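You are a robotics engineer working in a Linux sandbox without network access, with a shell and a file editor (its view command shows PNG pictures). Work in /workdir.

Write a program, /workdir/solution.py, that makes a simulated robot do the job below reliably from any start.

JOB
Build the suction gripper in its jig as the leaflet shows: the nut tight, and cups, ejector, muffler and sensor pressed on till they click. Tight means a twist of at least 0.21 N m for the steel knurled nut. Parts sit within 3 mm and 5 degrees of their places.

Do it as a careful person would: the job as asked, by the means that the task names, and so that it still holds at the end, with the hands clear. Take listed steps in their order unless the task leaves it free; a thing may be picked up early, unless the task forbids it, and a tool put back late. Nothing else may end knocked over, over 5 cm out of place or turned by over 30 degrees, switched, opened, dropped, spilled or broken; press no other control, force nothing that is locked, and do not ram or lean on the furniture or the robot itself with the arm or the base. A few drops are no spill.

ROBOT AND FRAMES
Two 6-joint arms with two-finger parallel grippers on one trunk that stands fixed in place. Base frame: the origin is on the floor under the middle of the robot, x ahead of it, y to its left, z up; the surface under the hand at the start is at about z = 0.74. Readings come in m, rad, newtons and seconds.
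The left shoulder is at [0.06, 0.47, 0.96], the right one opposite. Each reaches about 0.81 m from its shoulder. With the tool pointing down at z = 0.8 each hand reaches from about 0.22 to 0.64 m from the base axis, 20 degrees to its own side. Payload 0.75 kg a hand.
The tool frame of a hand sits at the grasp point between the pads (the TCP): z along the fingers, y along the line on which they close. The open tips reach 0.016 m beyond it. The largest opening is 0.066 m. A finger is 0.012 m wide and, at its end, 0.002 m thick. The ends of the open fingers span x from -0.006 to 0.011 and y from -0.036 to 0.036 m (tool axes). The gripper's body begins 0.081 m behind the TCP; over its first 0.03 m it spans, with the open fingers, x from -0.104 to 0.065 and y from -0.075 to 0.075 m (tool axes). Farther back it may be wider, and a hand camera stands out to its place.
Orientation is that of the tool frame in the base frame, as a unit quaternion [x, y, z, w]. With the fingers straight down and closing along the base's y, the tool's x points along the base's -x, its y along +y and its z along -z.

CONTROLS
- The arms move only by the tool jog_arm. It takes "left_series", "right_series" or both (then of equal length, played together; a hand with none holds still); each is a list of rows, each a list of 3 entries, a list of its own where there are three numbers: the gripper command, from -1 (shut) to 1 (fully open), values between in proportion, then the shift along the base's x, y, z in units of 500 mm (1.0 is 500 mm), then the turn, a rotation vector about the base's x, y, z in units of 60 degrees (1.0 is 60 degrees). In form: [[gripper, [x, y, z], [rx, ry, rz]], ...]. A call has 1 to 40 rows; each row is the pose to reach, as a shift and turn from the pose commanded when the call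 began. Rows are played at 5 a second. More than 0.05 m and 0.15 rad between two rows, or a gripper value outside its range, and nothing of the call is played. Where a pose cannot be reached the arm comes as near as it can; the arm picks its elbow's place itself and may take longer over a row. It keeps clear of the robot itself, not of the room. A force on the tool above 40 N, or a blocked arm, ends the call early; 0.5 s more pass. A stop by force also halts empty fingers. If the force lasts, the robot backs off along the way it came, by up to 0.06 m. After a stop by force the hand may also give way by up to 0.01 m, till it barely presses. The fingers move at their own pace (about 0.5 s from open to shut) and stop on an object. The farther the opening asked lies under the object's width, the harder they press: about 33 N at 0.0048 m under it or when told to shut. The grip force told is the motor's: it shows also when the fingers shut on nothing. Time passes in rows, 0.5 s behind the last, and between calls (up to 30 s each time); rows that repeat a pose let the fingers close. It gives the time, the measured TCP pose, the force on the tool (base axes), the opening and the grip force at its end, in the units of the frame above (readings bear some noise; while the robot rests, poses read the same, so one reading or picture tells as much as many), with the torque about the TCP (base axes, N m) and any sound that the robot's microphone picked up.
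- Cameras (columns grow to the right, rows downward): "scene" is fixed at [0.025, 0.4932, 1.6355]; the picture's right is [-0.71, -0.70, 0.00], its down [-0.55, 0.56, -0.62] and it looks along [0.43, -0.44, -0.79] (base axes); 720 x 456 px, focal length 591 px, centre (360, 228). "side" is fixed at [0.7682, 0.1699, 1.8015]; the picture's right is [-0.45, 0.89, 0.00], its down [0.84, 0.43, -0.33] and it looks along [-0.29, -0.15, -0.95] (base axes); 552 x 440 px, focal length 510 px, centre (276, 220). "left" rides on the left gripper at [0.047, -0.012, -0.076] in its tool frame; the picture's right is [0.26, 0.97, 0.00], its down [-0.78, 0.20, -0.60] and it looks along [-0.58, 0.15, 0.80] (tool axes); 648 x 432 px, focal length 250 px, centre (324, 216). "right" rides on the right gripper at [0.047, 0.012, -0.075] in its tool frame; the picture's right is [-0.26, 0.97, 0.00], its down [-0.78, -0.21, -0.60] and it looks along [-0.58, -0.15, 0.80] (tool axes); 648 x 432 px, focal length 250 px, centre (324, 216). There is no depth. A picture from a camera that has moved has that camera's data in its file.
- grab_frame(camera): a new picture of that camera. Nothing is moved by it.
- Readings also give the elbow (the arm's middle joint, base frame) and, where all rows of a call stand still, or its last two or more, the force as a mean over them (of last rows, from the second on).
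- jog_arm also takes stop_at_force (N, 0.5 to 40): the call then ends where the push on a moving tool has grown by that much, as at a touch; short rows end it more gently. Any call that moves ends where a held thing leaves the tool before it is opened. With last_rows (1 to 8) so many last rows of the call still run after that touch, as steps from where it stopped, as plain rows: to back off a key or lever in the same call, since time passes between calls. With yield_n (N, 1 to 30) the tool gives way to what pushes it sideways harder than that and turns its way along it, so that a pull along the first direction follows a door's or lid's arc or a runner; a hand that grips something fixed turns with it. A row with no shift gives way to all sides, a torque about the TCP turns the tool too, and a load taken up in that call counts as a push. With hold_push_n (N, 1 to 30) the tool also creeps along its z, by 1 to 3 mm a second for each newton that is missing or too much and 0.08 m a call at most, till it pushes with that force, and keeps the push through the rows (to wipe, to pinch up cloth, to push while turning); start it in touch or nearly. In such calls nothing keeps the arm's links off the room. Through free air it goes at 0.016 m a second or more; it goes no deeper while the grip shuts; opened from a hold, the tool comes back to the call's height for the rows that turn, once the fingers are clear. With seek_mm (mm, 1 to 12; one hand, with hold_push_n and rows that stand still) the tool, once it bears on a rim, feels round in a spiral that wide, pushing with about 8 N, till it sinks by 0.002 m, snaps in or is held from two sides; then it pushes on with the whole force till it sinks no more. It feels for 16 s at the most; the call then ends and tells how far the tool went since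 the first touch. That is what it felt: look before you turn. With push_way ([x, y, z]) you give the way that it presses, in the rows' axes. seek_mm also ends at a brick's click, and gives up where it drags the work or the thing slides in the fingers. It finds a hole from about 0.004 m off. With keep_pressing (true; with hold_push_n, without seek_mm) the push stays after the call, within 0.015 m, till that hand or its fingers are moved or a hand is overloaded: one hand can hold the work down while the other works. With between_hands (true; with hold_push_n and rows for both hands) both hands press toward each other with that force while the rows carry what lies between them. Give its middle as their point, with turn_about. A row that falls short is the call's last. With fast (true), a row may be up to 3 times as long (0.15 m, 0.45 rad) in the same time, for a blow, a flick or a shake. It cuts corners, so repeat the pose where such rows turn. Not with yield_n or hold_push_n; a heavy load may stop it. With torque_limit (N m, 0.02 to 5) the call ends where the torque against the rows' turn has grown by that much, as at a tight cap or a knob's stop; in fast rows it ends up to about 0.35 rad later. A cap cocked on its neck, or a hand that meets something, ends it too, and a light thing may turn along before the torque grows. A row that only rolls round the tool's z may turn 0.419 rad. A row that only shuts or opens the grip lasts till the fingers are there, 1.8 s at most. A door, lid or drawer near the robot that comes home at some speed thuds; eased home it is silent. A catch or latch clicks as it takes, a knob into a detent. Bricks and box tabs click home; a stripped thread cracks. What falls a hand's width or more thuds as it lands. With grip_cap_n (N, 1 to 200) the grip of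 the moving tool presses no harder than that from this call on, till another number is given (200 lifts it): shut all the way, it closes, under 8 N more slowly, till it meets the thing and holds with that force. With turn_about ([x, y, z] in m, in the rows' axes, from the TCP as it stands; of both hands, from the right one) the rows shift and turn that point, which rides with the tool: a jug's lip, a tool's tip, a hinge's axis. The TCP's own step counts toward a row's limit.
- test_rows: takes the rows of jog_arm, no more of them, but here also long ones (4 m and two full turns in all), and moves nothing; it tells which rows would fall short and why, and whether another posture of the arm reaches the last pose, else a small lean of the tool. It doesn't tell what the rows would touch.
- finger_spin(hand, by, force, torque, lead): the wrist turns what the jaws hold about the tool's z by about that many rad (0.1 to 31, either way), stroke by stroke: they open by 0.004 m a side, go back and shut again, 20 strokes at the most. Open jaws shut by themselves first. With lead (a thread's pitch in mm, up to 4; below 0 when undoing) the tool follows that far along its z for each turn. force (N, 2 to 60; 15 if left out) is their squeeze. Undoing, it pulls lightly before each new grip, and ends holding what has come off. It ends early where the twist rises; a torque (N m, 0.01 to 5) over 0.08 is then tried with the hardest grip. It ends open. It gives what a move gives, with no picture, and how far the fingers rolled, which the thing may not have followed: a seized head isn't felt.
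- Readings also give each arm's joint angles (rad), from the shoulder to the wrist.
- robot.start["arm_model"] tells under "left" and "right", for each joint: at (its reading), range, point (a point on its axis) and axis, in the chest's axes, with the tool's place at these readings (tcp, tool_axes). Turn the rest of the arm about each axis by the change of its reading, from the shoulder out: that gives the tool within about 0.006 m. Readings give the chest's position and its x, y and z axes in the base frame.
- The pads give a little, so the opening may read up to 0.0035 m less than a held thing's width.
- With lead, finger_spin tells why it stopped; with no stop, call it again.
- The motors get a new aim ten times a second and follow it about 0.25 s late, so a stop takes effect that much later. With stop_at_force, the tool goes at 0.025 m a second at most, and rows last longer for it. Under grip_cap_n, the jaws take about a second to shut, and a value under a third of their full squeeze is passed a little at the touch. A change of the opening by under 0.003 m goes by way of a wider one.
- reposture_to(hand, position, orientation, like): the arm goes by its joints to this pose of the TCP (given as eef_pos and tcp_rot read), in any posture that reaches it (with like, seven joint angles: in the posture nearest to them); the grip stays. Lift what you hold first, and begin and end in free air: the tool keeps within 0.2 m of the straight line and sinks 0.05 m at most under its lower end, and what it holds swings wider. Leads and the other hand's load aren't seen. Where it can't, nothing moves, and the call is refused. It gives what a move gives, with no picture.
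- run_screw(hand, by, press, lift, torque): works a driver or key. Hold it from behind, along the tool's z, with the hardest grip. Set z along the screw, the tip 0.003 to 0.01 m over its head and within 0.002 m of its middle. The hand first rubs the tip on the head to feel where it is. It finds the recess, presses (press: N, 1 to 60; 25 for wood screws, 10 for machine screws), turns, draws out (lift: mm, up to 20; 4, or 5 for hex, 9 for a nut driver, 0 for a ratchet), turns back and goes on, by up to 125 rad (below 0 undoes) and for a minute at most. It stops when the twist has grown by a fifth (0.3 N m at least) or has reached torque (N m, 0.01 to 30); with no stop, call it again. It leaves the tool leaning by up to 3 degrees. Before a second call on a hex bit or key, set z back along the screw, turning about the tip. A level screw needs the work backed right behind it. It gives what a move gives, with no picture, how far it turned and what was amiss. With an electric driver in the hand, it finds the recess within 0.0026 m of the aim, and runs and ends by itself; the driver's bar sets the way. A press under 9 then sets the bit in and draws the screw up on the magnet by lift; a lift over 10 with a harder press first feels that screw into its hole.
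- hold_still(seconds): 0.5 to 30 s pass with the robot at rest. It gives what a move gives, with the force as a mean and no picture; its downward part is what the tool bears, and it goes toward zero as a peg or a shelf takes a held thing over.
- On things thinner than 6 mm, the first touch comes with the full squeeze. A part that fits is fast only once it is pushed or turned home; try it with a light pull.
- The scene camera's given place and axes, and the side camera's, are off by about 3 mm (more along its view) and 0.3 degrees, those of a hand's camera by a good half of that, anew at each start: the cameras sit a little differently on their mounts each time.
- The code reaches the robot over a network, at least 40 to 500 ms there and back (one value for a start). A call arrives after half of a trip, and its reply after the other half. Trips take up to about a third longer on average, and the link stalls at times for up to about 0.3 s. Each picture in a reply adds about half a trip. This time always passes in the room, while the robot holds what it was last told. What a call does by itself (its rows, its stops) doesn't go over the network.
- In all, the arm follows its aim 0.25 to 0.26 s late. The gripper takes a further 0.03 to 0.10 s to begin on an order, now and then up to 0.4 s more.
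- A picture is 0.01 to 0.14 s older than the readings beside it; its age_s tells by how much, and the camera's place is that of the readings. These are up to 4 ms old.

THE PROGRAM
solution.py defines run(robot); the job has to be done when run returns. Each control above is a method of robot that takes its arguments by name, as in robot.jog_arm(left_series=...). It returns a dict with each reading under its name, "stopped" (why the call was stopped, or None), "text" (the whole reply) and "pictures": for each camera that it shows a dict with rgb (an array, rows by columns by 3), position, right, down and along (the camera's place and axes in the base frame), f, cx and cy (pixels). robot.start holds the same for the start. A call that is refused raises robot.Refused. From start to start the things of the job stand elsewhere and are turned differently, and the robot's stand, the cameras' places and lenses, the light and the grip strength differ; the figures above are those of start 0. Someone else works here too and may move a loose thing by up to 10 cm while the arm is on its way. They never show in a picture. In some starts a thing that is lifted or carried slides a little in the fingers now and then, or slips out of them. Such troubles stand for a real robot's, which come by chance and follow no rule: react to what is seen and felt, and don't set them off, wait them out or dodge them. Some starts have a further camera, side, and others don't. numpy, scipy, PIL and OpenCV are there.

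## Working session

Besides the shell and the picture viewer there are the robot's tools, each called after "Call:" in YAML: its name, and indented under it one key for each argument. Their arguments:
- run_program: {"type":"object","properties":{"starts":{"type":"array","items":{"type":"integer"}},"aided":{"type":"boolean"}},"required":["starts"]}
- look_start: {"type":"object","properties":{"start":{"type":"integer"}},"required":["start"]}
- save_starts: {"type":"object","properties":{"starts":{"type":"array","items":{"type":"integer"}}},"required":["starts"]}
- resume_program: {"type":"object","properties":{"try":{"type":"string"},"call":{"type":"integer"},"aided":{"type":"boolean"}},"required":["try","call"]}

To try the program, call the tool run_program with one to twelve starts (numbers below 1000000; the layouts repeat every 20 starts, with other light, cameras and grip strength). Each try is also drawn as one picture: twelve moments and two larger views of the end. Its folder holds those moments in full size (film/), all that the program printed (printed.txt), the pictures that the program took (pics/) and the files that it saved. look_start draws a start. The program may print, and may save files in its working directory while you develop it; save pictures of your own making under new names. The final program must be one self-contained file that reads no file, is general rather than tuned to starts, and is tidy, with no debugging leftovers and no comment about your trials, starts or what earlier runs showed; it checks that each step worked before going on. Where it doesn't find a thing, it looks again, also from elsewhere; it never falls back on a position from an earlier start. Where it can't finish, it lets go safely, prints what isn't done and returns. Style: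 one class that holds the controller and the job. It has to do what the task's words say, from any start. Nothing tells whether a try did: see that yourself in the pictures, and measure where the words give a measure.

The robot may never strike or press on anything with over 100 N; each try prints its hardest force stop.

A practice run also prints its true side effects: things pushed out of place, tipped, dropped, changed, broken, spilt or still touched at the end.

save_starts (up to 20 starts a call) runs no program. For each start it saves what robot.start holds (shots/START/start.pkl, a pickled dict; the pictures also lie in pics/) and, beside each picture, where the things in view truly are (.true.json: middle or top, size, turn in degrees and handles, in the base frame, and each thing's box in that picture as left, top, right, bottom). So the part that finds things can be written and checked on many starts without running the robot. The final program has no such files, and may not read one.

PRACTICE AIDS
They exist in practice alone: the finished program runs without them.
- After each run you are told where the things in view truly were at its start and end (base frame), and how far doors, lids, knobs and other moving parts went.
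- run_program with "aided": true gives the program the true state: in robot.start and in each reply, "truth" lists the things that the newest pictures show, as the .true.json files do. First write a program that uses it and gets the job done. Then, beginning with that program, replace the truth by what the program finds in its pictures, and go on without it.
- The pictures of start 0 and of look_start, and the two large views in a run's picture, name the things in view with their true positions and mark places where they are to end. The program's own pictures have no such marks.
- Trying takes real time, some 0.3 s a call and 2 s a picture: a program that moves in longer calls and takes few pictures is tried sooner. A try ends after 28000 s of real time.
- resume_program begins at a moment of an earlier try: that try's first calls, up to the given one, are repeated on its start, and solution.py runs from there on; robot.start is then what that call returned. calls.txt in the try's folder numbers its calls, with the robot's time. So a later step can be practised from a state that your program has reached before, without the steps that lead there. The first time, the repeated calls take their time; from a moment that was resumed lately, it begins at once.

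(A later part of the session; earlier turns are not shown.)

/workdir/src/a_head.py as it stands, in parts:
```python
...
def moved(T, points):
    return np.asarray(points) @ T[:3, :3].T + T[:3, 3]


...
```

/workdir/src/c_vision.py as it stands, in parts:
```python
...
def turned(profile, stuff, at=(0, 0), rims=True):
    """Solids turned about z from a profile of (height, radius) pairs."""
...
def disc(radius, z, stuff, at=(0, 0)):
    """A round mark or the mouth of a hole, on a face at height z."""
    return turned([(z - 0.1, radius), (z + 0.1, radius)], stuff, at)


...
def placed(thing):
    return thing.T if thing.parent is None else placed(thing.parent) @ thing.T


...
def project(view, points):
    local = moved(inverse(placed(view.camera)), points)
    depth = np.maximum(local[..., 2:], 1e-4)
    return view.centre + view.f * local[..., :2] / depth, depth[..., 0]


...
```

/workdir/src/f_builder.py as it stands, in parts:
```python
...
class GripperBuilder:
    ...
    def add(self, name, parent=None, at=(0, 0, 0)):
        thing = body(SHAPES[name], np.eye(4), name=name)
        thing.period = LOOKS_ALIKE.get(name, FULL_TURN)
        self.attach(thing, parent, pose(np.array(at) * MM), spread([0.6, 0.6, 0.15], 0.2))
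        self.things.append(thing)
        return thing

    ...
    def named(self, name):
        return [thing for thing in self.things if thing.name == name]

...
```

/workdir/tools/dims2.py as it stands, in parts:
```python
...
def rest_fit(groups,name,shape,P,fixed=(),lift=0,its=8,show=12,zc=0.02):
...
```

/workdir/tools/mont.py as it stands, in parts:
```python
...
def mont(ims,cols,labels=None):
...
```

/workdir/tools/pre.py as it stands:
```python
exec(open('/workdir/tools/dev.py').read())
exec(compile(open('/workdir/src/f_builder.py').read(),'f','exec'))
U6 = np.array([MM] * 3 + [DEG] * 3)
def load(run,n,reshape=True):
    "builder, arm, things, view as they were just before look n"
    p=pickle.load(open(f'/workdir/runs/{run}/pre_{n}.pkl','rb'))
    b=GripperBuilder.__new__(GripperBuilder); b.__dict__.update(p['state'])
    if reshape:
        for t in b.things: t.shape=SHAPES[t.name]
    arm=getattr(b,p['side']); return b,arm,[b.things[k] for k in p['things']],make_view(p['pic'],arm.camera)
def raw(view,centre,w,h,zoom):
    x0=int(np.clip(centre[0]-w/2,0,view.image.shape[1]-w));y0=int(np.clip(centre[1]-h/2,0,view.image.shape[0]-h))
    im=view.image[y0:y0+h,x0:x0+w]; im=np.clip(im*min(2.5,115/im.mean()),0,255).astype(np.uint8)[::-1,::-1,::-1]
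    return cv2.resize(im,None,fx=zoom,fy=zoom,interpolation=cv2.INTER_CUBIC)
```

```bash
cd /workdir && for r in 025_start3 025_start5 025_start7 025_start12; do echo "--- $r"; grep -E "bear|^route|checkpoint|#|NOT SEEN|Error|note" runs/$r/log.txt | sed -E 's/ +/ /g; s/\[ /[/g; s/ ?\]/]/g' | cut -c1-130 | tail -n 24; done
```

```text
--- 025_start3
route right sensor 7.1 final tilt [30.01 29.49] heading [59.74 1.61] to [533.02 -18.38 792.] cpu 2.3
382 bear sensor 2.4 [-1.9 0.9 10.6] -> [-1.3 1. 6.2 -0.4 -1.2 0.] F [10.8, 16.3, 11.0] 
383 bear sensor 1.2 [-1.3 1. 6.2] -> [-0. 1.9 6.3 -0.3 -1.6 -0.] F [2.2, 4.6, 9.2] 
384 bear sensor 5.0 sway [-0. 1.9 6.3] -> [0.3 1.5 6.2 -0.5 -2. 0.3] F [13.3, 18.0, 13.5] 
385 bear sensor 6.0 sway [0.3 1.5 6.2] -> [-0.6 0.6 6.3 -0.8 -2.4 0.3] F [-8.5, -10.6, 12.9] 
389 bear sensor 2.4 [-1.4 -1.2 9.8] -> [-0.8 0.8 6.2 -0.4 -0.8 -0.1] F [13.1, 18.0, 12.0] 
390 bear sensor 1.2 [-0.8 0.8 6.2] -> [0.6 0.3 0.6 -0.3 -1.3 -0.2] F [-0.9, -2.1, 4.2] 
 # 392 jog_arm None ['heard: snap']
392 bear sensor 5 [-0.2 0.4 1.2] -> [0.9 -0.1 -0.1 -0.5 -1.6 -0.1] F [9.0, 10.5, 7.6] CLICK
=== checkpoint 9 397 clock 819.6 cpu 104 wall 1005
route right muffler 5.9 relay tilt [18. 18.] heading [7.51 60.] to [380. -0. 740.] cpu 1.2
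413 bear muffler 0 [3.1 0.2 8.5] -> [7.1 -0. 8. -0.2 -1.5 -0.] F [-7.6, -12.4, 13.3] CLICK
route left muffler 1.5 final tilt [26.01 25.5] heading [-60.02 -42.8] to [537.08 86.43 815.49] cpu 0.6
 muffler NOT SEEN [0.45 0.49] v1.0 moved [0. 0. 0. 0. 0. 0.] at [386.26 -2.96 740.1] 
route left muffler 1.4 final tilt [30. 29.5] heading [-60. -42.8] to [537.08 86.43 815.49] cpu 0.6
 muffler NOT SEEN [0.39 0.42] v1.0 moved [0. 0. 0. 0. 0. 0.] at [387.39 -3.85 740.03] 
route left muffler 1.4 final tilt [30. 29.5] heading [-60. -42.8] to [537.08 86.43 815.49] cpu 0.6
 muffler NOT SEEN [0.39 0.44] v1.0 moved [0. 0. 0. 0. 0. 0.] at [386.88 -2.67 740.04] 
route left muffler 1.4 final tilt [30. 29.5] heading [-60. -42.8] to [537.08 86.43 815.49] cpu 0.6
 muffler NOT SEEN [0.41 0.42] v1.0 moved [0. 0. 0. 0. 0. 0.] at [387.61 -4.07 740.02] 
route left muffler 1.4 final tilt [30. 29.5] heading [-60. -42.8] to [537.08 86.43 815.49] cpu 0.6
 muffler NOT SEEN [0.37 0.4] v1.0 moved [0. 0. 0. 0. 0. 0.] at [387.61 -4. 740.03] 
 if todo<=k<STOP and k not in SKIP: f(); b.todo=k+1; b.checkpoint(f'{k}')
TypeError: cannot unpack non-iterable NoneType object
--- 025_start5
=== checkpoint 0 40 clock 98.7 cpu 22 wall 116
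route left flange 2.5 final tilt [38. 38.] heading [-60. -50.02] to [530.73 17.01 750.] cpu 0.4
63 bear flange 2.4 [-0.5 0.1 14.2] -> [-0.2 0.2 4.5 -0.2 -0. 0.3] F [4.1, -2.8, 2.4] 
64 bear flange 5.0 sway [-0.2 0.2 4.5] -> [-1. 1.2 0.7 0. 0.1 0.1] F [-3.1, 0.2, 4.9] 
=== checkpoint 1 70 clock 162.5 cpu 29 wall 197
route left stem 7.7 relay tilt [17.93 18.] heading [-25.82 -60.] to [380. -0. 740.] cpu 1.3
87 bear stem 0 [0.9 -0.5 5.] -> [1.9 -0.7 0. 0.1 -0.3 -0.3] F [-2.8, 4.4, 5.9] 
route right stem 3.3 final tilt [30. 30.] heading [44.69 39.98] to [553.74 -75.35 762.] cpu 0.5
111 bear stem 2.4 [-1.9 -0.8 16.3] -> [-0.4 0.5 7.7 -0.1 -0.1 0.3] F [-5.8, -3.8, 6.9] 
112 bear stem 5.0 sway [-0.4 0.5 7.7] -> [-2.8 0.6 0.9 0. 0.5 0.6] F [6.9, 5.9, 6.7] 
114 bear stem 4.0 [0.1 0.1 1.5] -> [0.5 0.9 1.1 0. -10.6 0.7] F [-7.6, -5.6, 7.1] 
=== checkpoint 2 119 clock 259.2 cpu 39 wall 311
route left stem 6.3 relay tilt [17.75 18.] heading [-25.62 -60.] to [380. -0. 740.] cpu 1.0
136 bear stem 0 [0.9 -0.8 4.7] -> [3.7 -0.5 4.3 0. -0.9 -0.2] F [-0.2, 0.0, 9.2] 
route right stem 1.8 final tilt [25.99 26.] heading [44.77 39.98] to [491.98 -69.93 762.] cpu 0.5
156 bear stem 2.4 [-1.4 -0.8 17.5] -> [-0.4 0.3 7.7 0.2 -0.1 0.] F [1.5, 2.7, 5.7] 
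157 bear stem 5.0 sway [-0.4 0.3 7.7] -> [-3.7 0.7 1.7 0.4 0.6 0.1] F [-2.5, -0.4, 4.9] 
159 bear stem 4.0 [0.2 0.2 2.7] -> [0.9 0.9 2.6 0.6 -13.8 0.2] F [-5.6, -4.9, 7.4] 
160 bear stem 5.0 sway [0.9 0.9 2.6] -> [0.9 1.3 2.2 0.6 -13.7 0.2] F [2.5, 1.9, 8.2] 
161 bear stem 6.0 sway [0.9 1.3 2.2] -> [0.7 1.3 1.8 0.6 -13.5 0.2] F [3.5, 2.4, 6.6] 
 if todo<=k<STOP and k not in SKIP: f(); b.todo=k+1; b.checkpoint(f'{k}')
 raise RuntimeError("insert failed")
RuntimeError: insert failed
--- 025_start7
464 bear sleeve 4.0 [0.2 -0.9 8.] -> [0.8 -1.2 -0.7 -1. -0.6 0.] F [8.8, 6.7, 7.3] 
=== checkpoint 11 469 clock 989.8 cpu 104 wall 1171
route left sleeve 5.4 relay tilt [13.79 14.] heading [-22.55 -60.] to [380. -0. 740.] cpu 1.4
485 bear sleeve 0 [1.3 0.2 7.3] -> [2.7 0.5 -0.4 0.1 -0.7 0.1] F [-3.6, 6.2, 6.1] 
route right sleeve 1.1 final tilt [25.99 25.77] heading [60.07 46.2] to [509.75 -56.69 791.99] cpu 0.5
507 bear sleeve 2.4 [-1.4 0.5 40.1] -> [-1.1 -0.8 31.2 -0.3 -0.2 -0.4] F [-1.0, -2.2, 6.0] 
508 bear sleeve 5.0 sway [-1.1 -0.8 31.2] -> [-2.6 -2.1 31.4 -0.2 -0.1 -0.7] F [-11.0, -11.3, 8.9] 
509 bear sleeve 6.0 sway [-2.6 -2.1 31.4] -> [-4.4 -2.8 31.5 -0.2 0.2 -0.8] F [3.0, 2.1, 11.6] 
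513 bear sleeve 2.4 [-0.3 -1.1 38.3] -> [-0.1 0. 31.1 -0.3 -0.6 -0.] F [2.7, 2.5, 4.0] 
514 bear sleeve 5.0 sway [-0.1 0. 31.1] -> [-0.4 -0.8 30.9 -0.4 -0.8 0.] F [2.3, 1.3, 9.4] 
515 bear sleeve 6.0 sway [-0.4 -0.8 30.9] -> [-2.3 -2. 31.1 -0.3 -0.5 -0.1] F [-3.1, -3.1, 10.3] 
519 bear sleeve 2.4 [0.3 -0.9 41.1] -> [0.2 0.5 30. -0.5 0.2 0.1] F [1.1, 0.2, 3.7] 
521 bear sleeve 4.0 [-0.5 1.6 29.5] -> [-1.5 0.9 16.7 -0.7 0. 0.3] F [-3.3, -4.0, 5.3] 
522 bear sleeve 4.0 [-1.5 0.9 16.7] -> [0.6 -0.3 7. -0.9 -0.7 0.3] F [9.8, 7.6, 7.9] 
523 bear sleeve 4.0 [0.6 -0.3 7.] -> [0.9 -0.9 -0.4 -1. -1. 0.3] F [6.1, 5.4, 5.8] 
=== checkpoint 12 528 clock 1120.1 cpu 116 wall 1336
route left sleeve 2.2 final tilt [21.89 21.96] heading [-7.77 -28.8] to [584.95 124.93 791.21] cpu 0.3
544 bear sleeve 2.4 [-1.3 -1.1 38.4] -> [-2.5 0.4 28.8 0. 0.5 -0.2] F [-12.2, 8.2, 4.3] 
546 bear sleeve 4.0 [-2.7 0.4 28.8] -> [2.8 0.8 28.7 0.2 -1.1 -0.4] F [9.4, -6.8, 16.0] 
547 bear sleeve 5.0 sway [2.8 0.8 28.7] -> [0.1 0.1 28.5 0.4 -0.7 -0.6] F [0.0, 0.7, 11.5] 
548 bear sleeve 6.0 sway [0.1 0.1 28.5] -> [-2.5 -0.1 28.1 0.6 -0.3 -0.8] F [-3.3, 2.2, 11.5] 
 if todo<=k<STOP and k not in SKIP: f(); b.todo=k+1; b.checkpoint(f'{k}')
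 raise RuntimeError("insert failed")
RuntimeError: insert failed
--- 025_start12
=== checkpoint 8 290 clock 646.8 cpu 77 wall 789
route right sensor 11.6 relay tilt [14.01 14.] heading [26.9 60.] to [380. -0. 740.] cpu 1.9
308 bear sensor 0 [0.2 0.8 4.8] -> [1.1 0.2 0. -0.1 -0.4 0.2] F [-3.0, -3.8, 7.4] CLICK
route right sensor 7.1 final tilt [30.04 29.73] heading [60.34 -4.03] to [526.97 -27.24 792.26] cpu 1.9
327 bear sensor 2.4 [-1.2 0.9 14.7] -> [-0.7 0.7 6.6 0.2 -0.5 0.1] F [5.1, 6.2, 10.0] 
328 bear sensor 1.2 [-0.7 0.7 6.6] -> [0.9 1. 6.4 0. -1.2 0.5] F [8.7, 12.1, 12.8] 
 # 329 jog_arm None ['heard: snap']
329 bear sensor 5.0 sway [0.9 1. 6.4] -> [0.7 -2.3 0.2 -0.4 -0.8 0.4] F [-11.3, -15.8, 6.1] CLICK
=== checkpoint 9 335 clock 743.0 cpu 89 wall 899
route right muffler 6.0 relay tilt [17.99 18.] heading [5.54 45.] to [380. -0. 740.] cpu 0.9
351 bear muffler 0 [2.3 0. 9.5] -> [6.4 -0.1 9. 0. -1.5 0.1] F [-4.6, -7.2, 15.8] CLICK
route left muffler 1.5 final tilt [30.01 29.2] heading [-59.91 -48.] to [541.19 76.53 816.34] cpu 0.5
 muffler NOT SEEN [0.36 0.61] v1.0 moved [0. 0. 0. 0. 0. 0.] at [387.85 -4.6 740.12] 
 muffler NOT SEEN [0.33 0.47] v0.9 moved [0. 0. 0. 0. 0. 0.] at [387.85 -4.6 740.12] 
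372 bear muffler 2.4 [-1.3 -0.5 14.8] -> [-0.2 0.4 10.2 0.2 -0.6 0.4] F [-6.3, 5.2, 5.8] 
376 bear muffler 2.4 [-0.7 0.3 15.4] -> [-0.4 0.5 10.2 0.1 -0.7 0.2] F [-1.0, 0.9, 7.3] 
379 bear muffler 2.4 [-2. -0.2 13.8] -> [-0.3 0.3 10.2 -0.1 -0.3 0.5] F [-0.2, 0.9, 8.6] 
384 bear muffler 2.4 [-1.1 -1.2 15.7] -> [-0.4 -0.3 10.3 -0.1 -0.1 0.] F [-1.9, 0.7, 7.8] 
387 bear muffler 2.4 [-0.9 -1. 15.1] -> [0. 0.3 10.3 -0.1 0.2 0.1] F [-1.6, 0.3, 6.7] 
391 bear muffler 2.4 [-1.8 -1.2 14.7] -> [-0.6 0.7 10.3 0.4 -0.4 -0.1] F [-8.8, 7.2, 7.4] 
395 bear muffler 2.4 [-1.1 0.2 15.7] -> [0.2 0.6 10.3 0.1 -0.5 -0.] F [-0.2, 0.8, 8.3] 
 if todo<=k<STOP and k not in SKIP: f(); b.todo=k+1; b.checkpoint(f'{k}')
 raise RuntimeError("insert failed")
RuntimeError: insert failed
```

```bash
cd /workdir && cat tools/dims.py | head -60; grep -n "nut" runs/026_start3/log.txt | grep -E "ok|NOT" | sed -E 's/ +/ /g' | cut -c1-170 | head -30; grep -E "^[0-9]+ look" runs/026_start3/log.txt | cut -d' ' -f1 | tr '\n' ' '
```

```text
exec(open('/workdir/tools/pre.py').read())
_src=open('/workdir/tools/dimfit.py').read(); exec(_src[_src.index('def dimfit'):])
def part_views(items,name,pick=None):
    "views in which the part stands at the origin; the hand is free"
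    out=[]
    for run,n in items:
        b,arm,th,view=load(run,n); part=[t for t in th if t.name==name] or ([pick(b)] if pick else b.named(name)); part=part[0]
        if part in th: 
            b.look(arm,*th,view=view)
        else: b.look(arm,*th,view=view)
        I=inverse(placed(part)); O=pose((0,0,1.0))
        hand=body(arm.hand.shape,O@I@arm.hand.T,spread(4,3)); view.camera=body([],arm.camera.T,parent=hand); view.hand=hand; view.T0=hand.T.copy(); view.tag=f'{run[4:]} {n}'
        view.others=[body(t.shape,O@I@placed(t),name=t.name) for t in b.things if t is not part]
        out.append(view)
    return out
def realign(views,thing,cov=None):
    for v in views:
        T0=thing.T; thing.cov=spread(3,3) if cov is None else cov
        align(v,[thing],[thing],[v.hand]+v.others,count=8)
        v.hand.T=T0@inverse(thing.T)@v.hand.T; v.T0=v.hand.T.copy(); thing.T=T0
def sheet(views,thing,z=0.025,w=150,h=170,zoom=2.5,cols=4):
    ims=[overlay(v,v.e,zoom,(project(v,moved(thing.T,[0,0,z]))[0],w,h)) for v in views]
    cv2.imwrite('/workdir/v/a.png',mont(ims,cols,[v.tag+' %.2f'%support(v.e)[0] for v in views]))
6: nut ok [0.74 0.73] v1.0 moved [ 0.49 0.37 0.01 -0. -0.01 -0. ] at [ 491.8 -228.53 740. ] true [ 489. -233. 747.] yaw -4.0 tilt 0 d [-2.8 -4.47 -0.5 ]
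9: nut ok [0.69 0.62] v1.0 moved [ 0.13 -0.04 0.01 0.01 -0.02 0. ] at [ 491.8 -228.39 740.01] true [ 489. -233. 747.] yaw -4.0 tilt 0 d [-2.81 -4.6 -0.51]
13: nut ok [0.65 0.54] v1.0 moved [-0.86 -0.08 0.08 0.01 -0.02 0. ] at [ 492.1 -229.2 740.09] true [ 489. -233. 747.] yaw -4.0 tilt 0 d [-3.11 -3.79 -0.59]
17: nut ok [0.62 0.54] v1.0 moved [ 0.26 -0.01 0.06 0. -0.02 0. ] at [ 492.04 -228.95 740.15] true [ 489. -233. 748.] yaw -4.0 tilt 0 d [-3.05 -4.04 0.35]
23: nut ok [0.62 0.71] v1.0 moved [-0.04 -0.06 -0.04 0.21 -0.47 0. ] at [522.88 26.78 841.76] true [525. 23. 850.] yaw -62.0 tilt 0 d [ 2.15 -3.71 0.74]
26: nut ok [0.59 0.65] v1.0 moved [ 0.03 -0.01 -0.04 0.14 -0.04 0. ] at [531.89 33.49 812.86] true [535. 29. 821.] yaw -62.0 tilt 0 d [ 3.11 -4.43 0.64]
30: nut ok [0.58 0.65] v1.0 moved [-0.08 -0.03 0.04 -0. -0.26 0. ] at [531.86 33.69 800.74] true [534. 30. 808.] yaw -62.0 tilt 0 d [ 2.16 -3.61 -0.24]
33: nut ok [0.58 0.64] v1.0 moved [-0.1 0.1 0.03 0.08 0.32 -0.01] at [531.96 33.76 800.57] true [535. 30. 808.] yaw -62.0 tilt 0 d [ 3.04 -3.68 -0.07]
37: nut ok [0.59 0.63] v1.0 moved [-0.12 -0.08 -0. -0.07 0.69 -0. ] at [532.01 33.86 800.46] true [536. 31. 809.] yaw -83.0 tilt 1 d [ 4.01 -2.82 1.05]
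41: nut ok [0.65 0.77] v1.0 moved [-0. -0.22 0.13 0.06 -0.48 0. ] at [531.62 33.61 800.59] true [535. 30. 808.] yaw -83.0 tilt 0 d [ 3.45 -3.6 -0.09]
46: nut ok [0.66 0.82] v1.0 moved [-0.14 -0.15 0.24 0.18 -0.36 0. ] at [531.48 33.67 800.7 ] true [535. 30. 808.] yaw -83.0 tilt 0 d [ 3.56 -3.65 -0.2 ]
49: nut ok [0.67 0.71] v1.0 moved [-0.1 -0.11 -0.03 0.17 -0.38 0. ] at [531.52 33.71 800.67] true [535. 30. 808.] yaw -83.0 tilt 0 d [ 3.53 -3.69 -0.17]
54: nut ok [0.67 0.66] v1.0 moved [-0.07 -0.03 0.15 -0.05 -0.46 -0. ] at [531.54 33.8 800.85] true [535. 30. 808.] yaw 188.0 tilt 0 d [ 3.52 -3.81 -0.35]
57: nut ok [0.67 0.71] v1.0 moved [-0.06 -0. -0.5 -0.04 -0.38 0. ] at [531.56 33.83 800.35] true [535. 30. 808.] yaw 188.0 tilt 0 d [ 3.49 -3.83 0.15]
64: nut ok [0.67 0.7 ] v1.0 moved [-0.05 -0.09 -0.31 -0.06 -0.1 0. ] at [531.57 33.73 800.04] true [535. 30. 808.] yaw 99.0 tilt 0 d [ 3.44 -3.74 0.46]
70: nut ok [0.64 0.7 ] v1.0 moved [-0. -0.23 -0.44 0.19 -0.14 -0. ] at [531.62 33.6 799.6 ] true [535. 30. 807.] yaw 11.0 tilt 0 d [ 3.4 -3.57 -0.1 ]
79: nut ok [0.63 0.7 ] v1.0 moved [-0.02 -0.37 -0.37 0.2 -0.22 -0. ] at [531.61 33.46 799.23] true [535. 30. 807.] yaw -77.0 tilt 0 d [ 3.42 -3.43 0.27]
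85: nut ok [0.66 0.69] v1.0 moved [-0.1 -0.35 -0.36 0.39 -0.29 -0. ] at [531.52 33.48 798.87] true [535. 30. 807.] yaw 193.0 tilt 0 d [ 3.52 -3.42 0.63]
92: nut ok [0.63 0.7 ] v1.0 moved [-0.08 -0.43 -0.39 -0.01 -0.3 -0. ] at [531.55 33.4 798.47] true [535. 30. 806.] yaw 104.0 tilt 0 d [ 3.49 -3.4 0.03]
97: nut ok [0.67 0.63] v1.0 moved [-0.19 -0.1 -0.19 0.02 -0.29 -0. ] at [531.43 33.73 798.68] true [535. 30. 806.] yaw 14.0 tilt 0 d [ 3.61 -3.73 -0.18]
100: nut ok [0.65 0.69] v1.0 moved [-0.14 -0.3 -0.64 0.1 -0.43 -0. ] at [531.49 33.52 798.04] true [535. 30. 806.] yaw 14.0 tilt 0 d [ 3.57 -3.51 0.46]
107: nut ok [0.64 0.69] v1.0 moved [-0.15 -0.54 -0.48 0.27 -0.48 0. ] at [531.48 33.29 797.56] true [535. 30. 805.] yaw -76.0 tilt 0 d [ 3.58 -3.25 -0.06]
113: nut ok [0.64 0.7 ] v1.0 moved [-0.11 -0.61 -0.3 0.5 -0.33 -0. ] at [531.52 33.22 797.25] true [535. 30. 805.] yaw 194.0 tilt 0 d [ 3.52 -3.15 0.25]
120: nut ok [0.64 0.69] v1.0 moved [-0. -0.49 -0.42 0.19 -0.49 0. ] at [531.62 33.34 796.84] true [535. 30. 805.] yaw 104.0 tilt 0 d [ 3.44 -3.32 0.66]
127: nut ok [0.63 0.69] v1.0 moved [-0.11 -0.52 -0.34 0.19 -0.39 0. ] at [531.52 33.3 796.5 ] true [535. 30. 804.] yaw 14.0 tilt 0 d [ 3.53 -3.28 -0. ]
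134: nut ok [0.64 0.68] v1.0 moved [-0.11 -0.69 -0.43 0.23 -0.48 0. ] at [531.52 33.13 796.07] true [535. 30. 804.] yaw -76.0 tilt 0 d [ 3.54 -3.1 0.43]
143: nut ok [0.67 0.64] v1.0 moved [-0.39 -0.16 0.01 0.15 -0.32 -0. ] at [531.23 33.66 796.52] true [535. 30. 804.] yaw 194.0 tilt 0 d [ 3.81 -3.64 -0.02]
146: nut ok [0.64 0.7 ] v1.0 moved [-0.04 -0.66 -0.89 0.29 -0.46 0. ] at [531.58 33.16 795.63] true [535. 30. 804.] yaw 194.0 tilt 0 d [ 3.48 -3.12 0.87]
153: nut ok [0.6 0.71] v1.0 moved [-0.08 -0.56 -0.44 0.19 -0.6 0. ] at [531.55 33.27 795.18] true [535. 30. 803.] yaw 104.0 tilt 0 d [ 3.53 -3.24 0.32]
159: nut ok [0.62 0.7 ] v1.0 moved [-0.08 -0.74 -0.43 0.35 -0.6 0. ] at [531.55 33.09 794.76] true [535. 30. 803.] yaw 14.0 tilt 0 d [ 3.52 -3.04 0.74]
288 290 293 296 301 303 306 308 311 315 319 321 325 327 333 338 346 351 357 361 363 369 374 380 386 392 400 402 408 413 419 424 430 434 436 442 448 453 458 465 470 472 477 484 490 496 502 507 509 515 521 526 532 537 541 543 548 554 560 565 570 574 576 581 586 591 596 602 
```

```bash
cd /workdir && cat > /tmp/n1.py <<'E'
exec(open('/workdir/tools/dims2.py').read())
ims=[];labs=[]
for run,ns in (('026_start3',[293,296,301,306,311,315,325,327,333,434,532,596]),):
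    for n in ns:
        b,arm,th,view=load(run,n); nut=b.named('nut')[0]
        c=project(view,moved(placed(nut),[0,0,0.007]))[0]
        ims.append(raw(view,c,130,130,3)); labs.append(str(n))
cv2.imwrite('/workdir/v/a.png',mont(ims,4,labs))
E
python3 /tmp/n1.py
```

```text
(no output)
```

View /workdir/v/a.png

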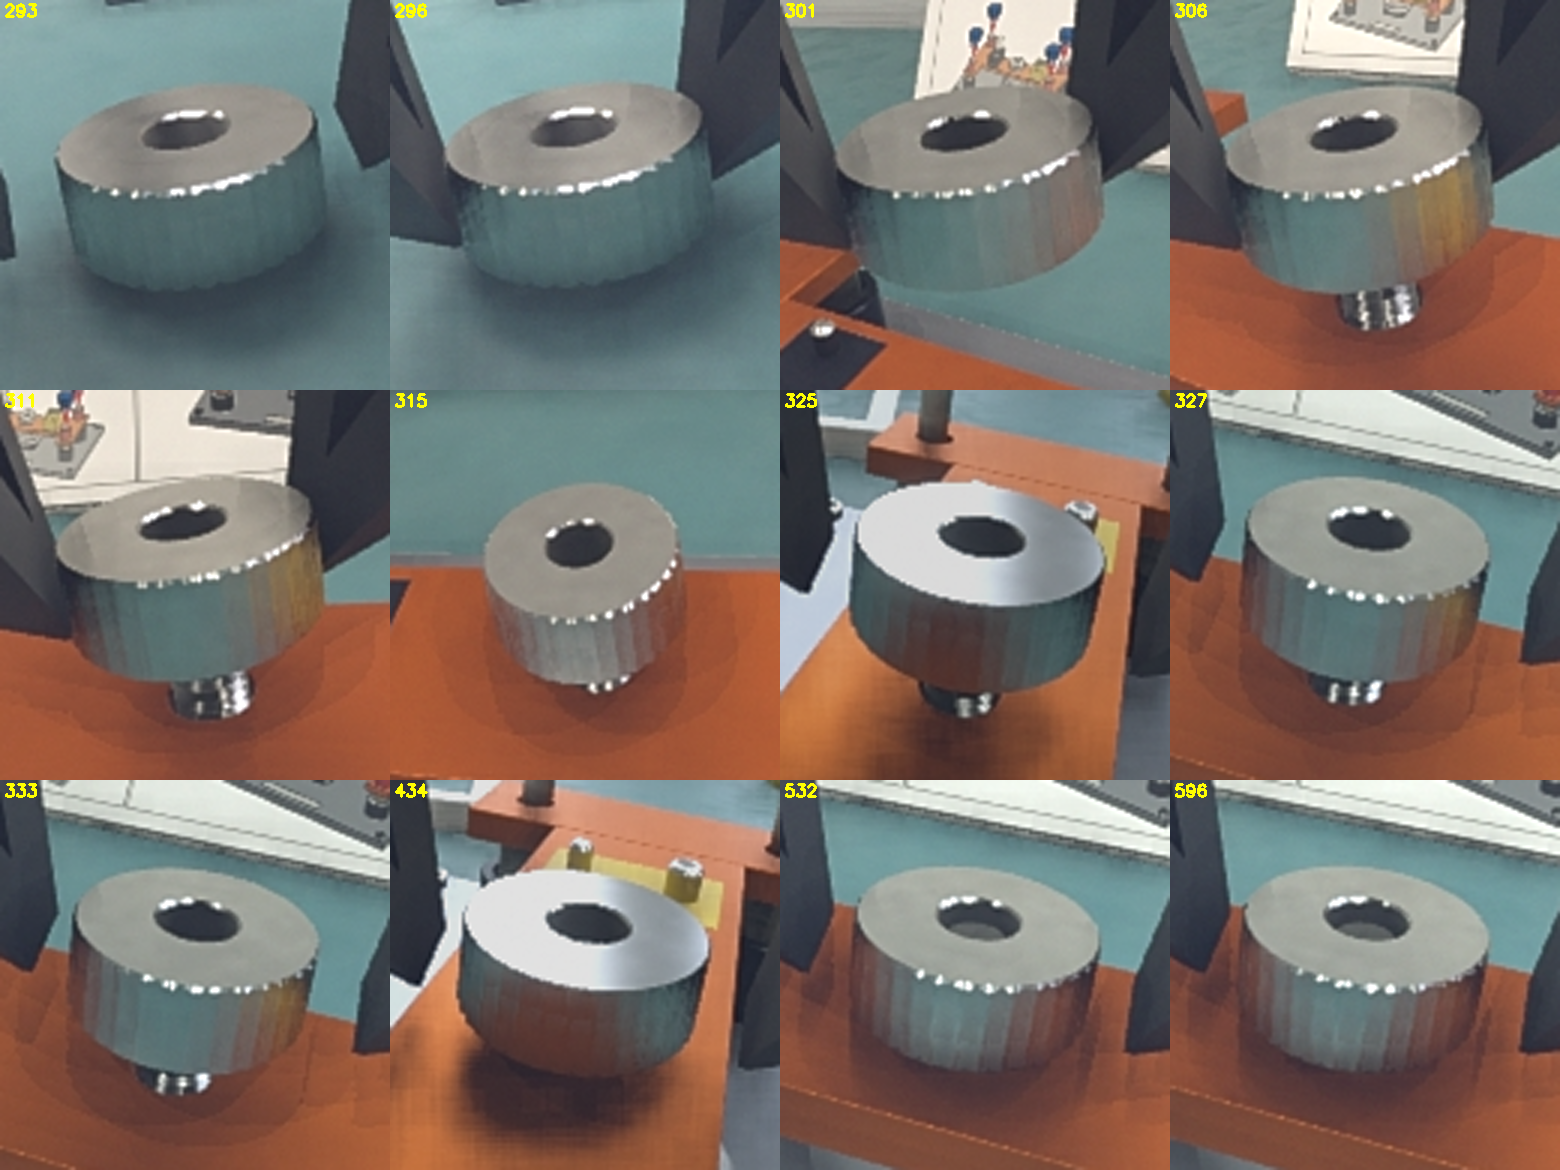

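```bash
cd /workdir && cat > /tmp/n2.py <<'E'
exec(open('/workdir/tools/dims2.py').read())
def nt(P): return turned([(P['z0'],P['r']),(P['h'],P['r'])],'steel')+disc(P['ri'],P['h'],'hole')
print(rest_fit([('026_start3',[288,290,293],740),('026_start3',[532,541,554,565,574,586,596,602],792)],'nut',nt,dict(r=15.7,h=15,z0=2.5,ri=5.4),zc=.007))
E
python3 /tmp/n2.py 2>&1 | tail -8; python3 - <<'E'
import json,glob
t=json.load(open(glob.glob('/workdir/shots/0/pics/*scene.true.json')[0]))
t=t if isinstance(t,list) else t.get('things',t)
seen=set()
for x in t:
    if x['name'] not in seen: seen.add(x['name']); print(x)
E
```

```text
r=15.88(0.03) h=14.76(0.06) z0=3.52(0.09) ri=5.37(0.05)
r=15.88(0.03) h=14.78(0.06) z0=3.56(0.09) ri=5.36(0.05)
{'r': np.float64(15.88186028500387), 'h': np.float64(14.778380293722371), 'z0': np.float64(3.560947000868642), 'ri': np.float64(5.355790159010976)}
{'name': 'round tool flange', 'centre': [0.415, -0.173, 0.767], 'size': [0.056, 0.056, 0.054], 'yaw': -69.0, 'tilt': 0, 'foot_top_z': [0.74, 0.794], 'box': [448, 189, 478, 217]}
{'name': 'orange gripper frame', 'centre': [0.606, -0.197, 0.761], 'size': [0.208, 0.122, 0.015], 'yaw': -93.0, 'tilt': 0, 'foot_top_z': [0.754, 0.769], 'box': [353, 115, 448, 189]}
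{'name': 'steel cup stem', 'centre': [0.594, 0.439, 0.779], 'size': [0.016, 0.016, 0.062], 'yaw': -90.0, 'tilt': 0, 'foot_top_z': [0.748, 0.81], 'box': [128, 331, 146, 354]}
{'name': 'red spring sleeve', 'centre': [0.534, 0.439, 0.758], 'size': [0.018, 0.017, 0.02], 'yaw': -90.0, 'tilt': 0, 'foot_top_z': [0.748, 0.768], 'box': [154, 364, 168, 380]}
{'name': 'blue suction cup', 'centre': [0.474, 0.438, 0.764], 'size': [0.031, 0.031, 0.032], 'yaw': -90.0, 'tilt': 0, 'foot_top_z': [0.748, 0.78], 'box': [169, 382, 191, 405]}
{'name': 'steel knurled nut', 'centre': [0.403, -0.247, 0.747], 'size': [0.032, 0.032, 0.015], 'yaw': -90.0, 'tilt': 0, 'foot_top_z': [0.74, 0.755], 'box': [482, 181, 499, 197]}
{'name': 'black vacuum ejector', 'centre': [0.464, -0.295, 0.752], 'size': [0.024, 0.05, 0.025], 'yaw': -112.0, 'tilt': 0, 'foot_top_z': [0.74, 0.765], 'box': [469, 147, 490, 170]}
```

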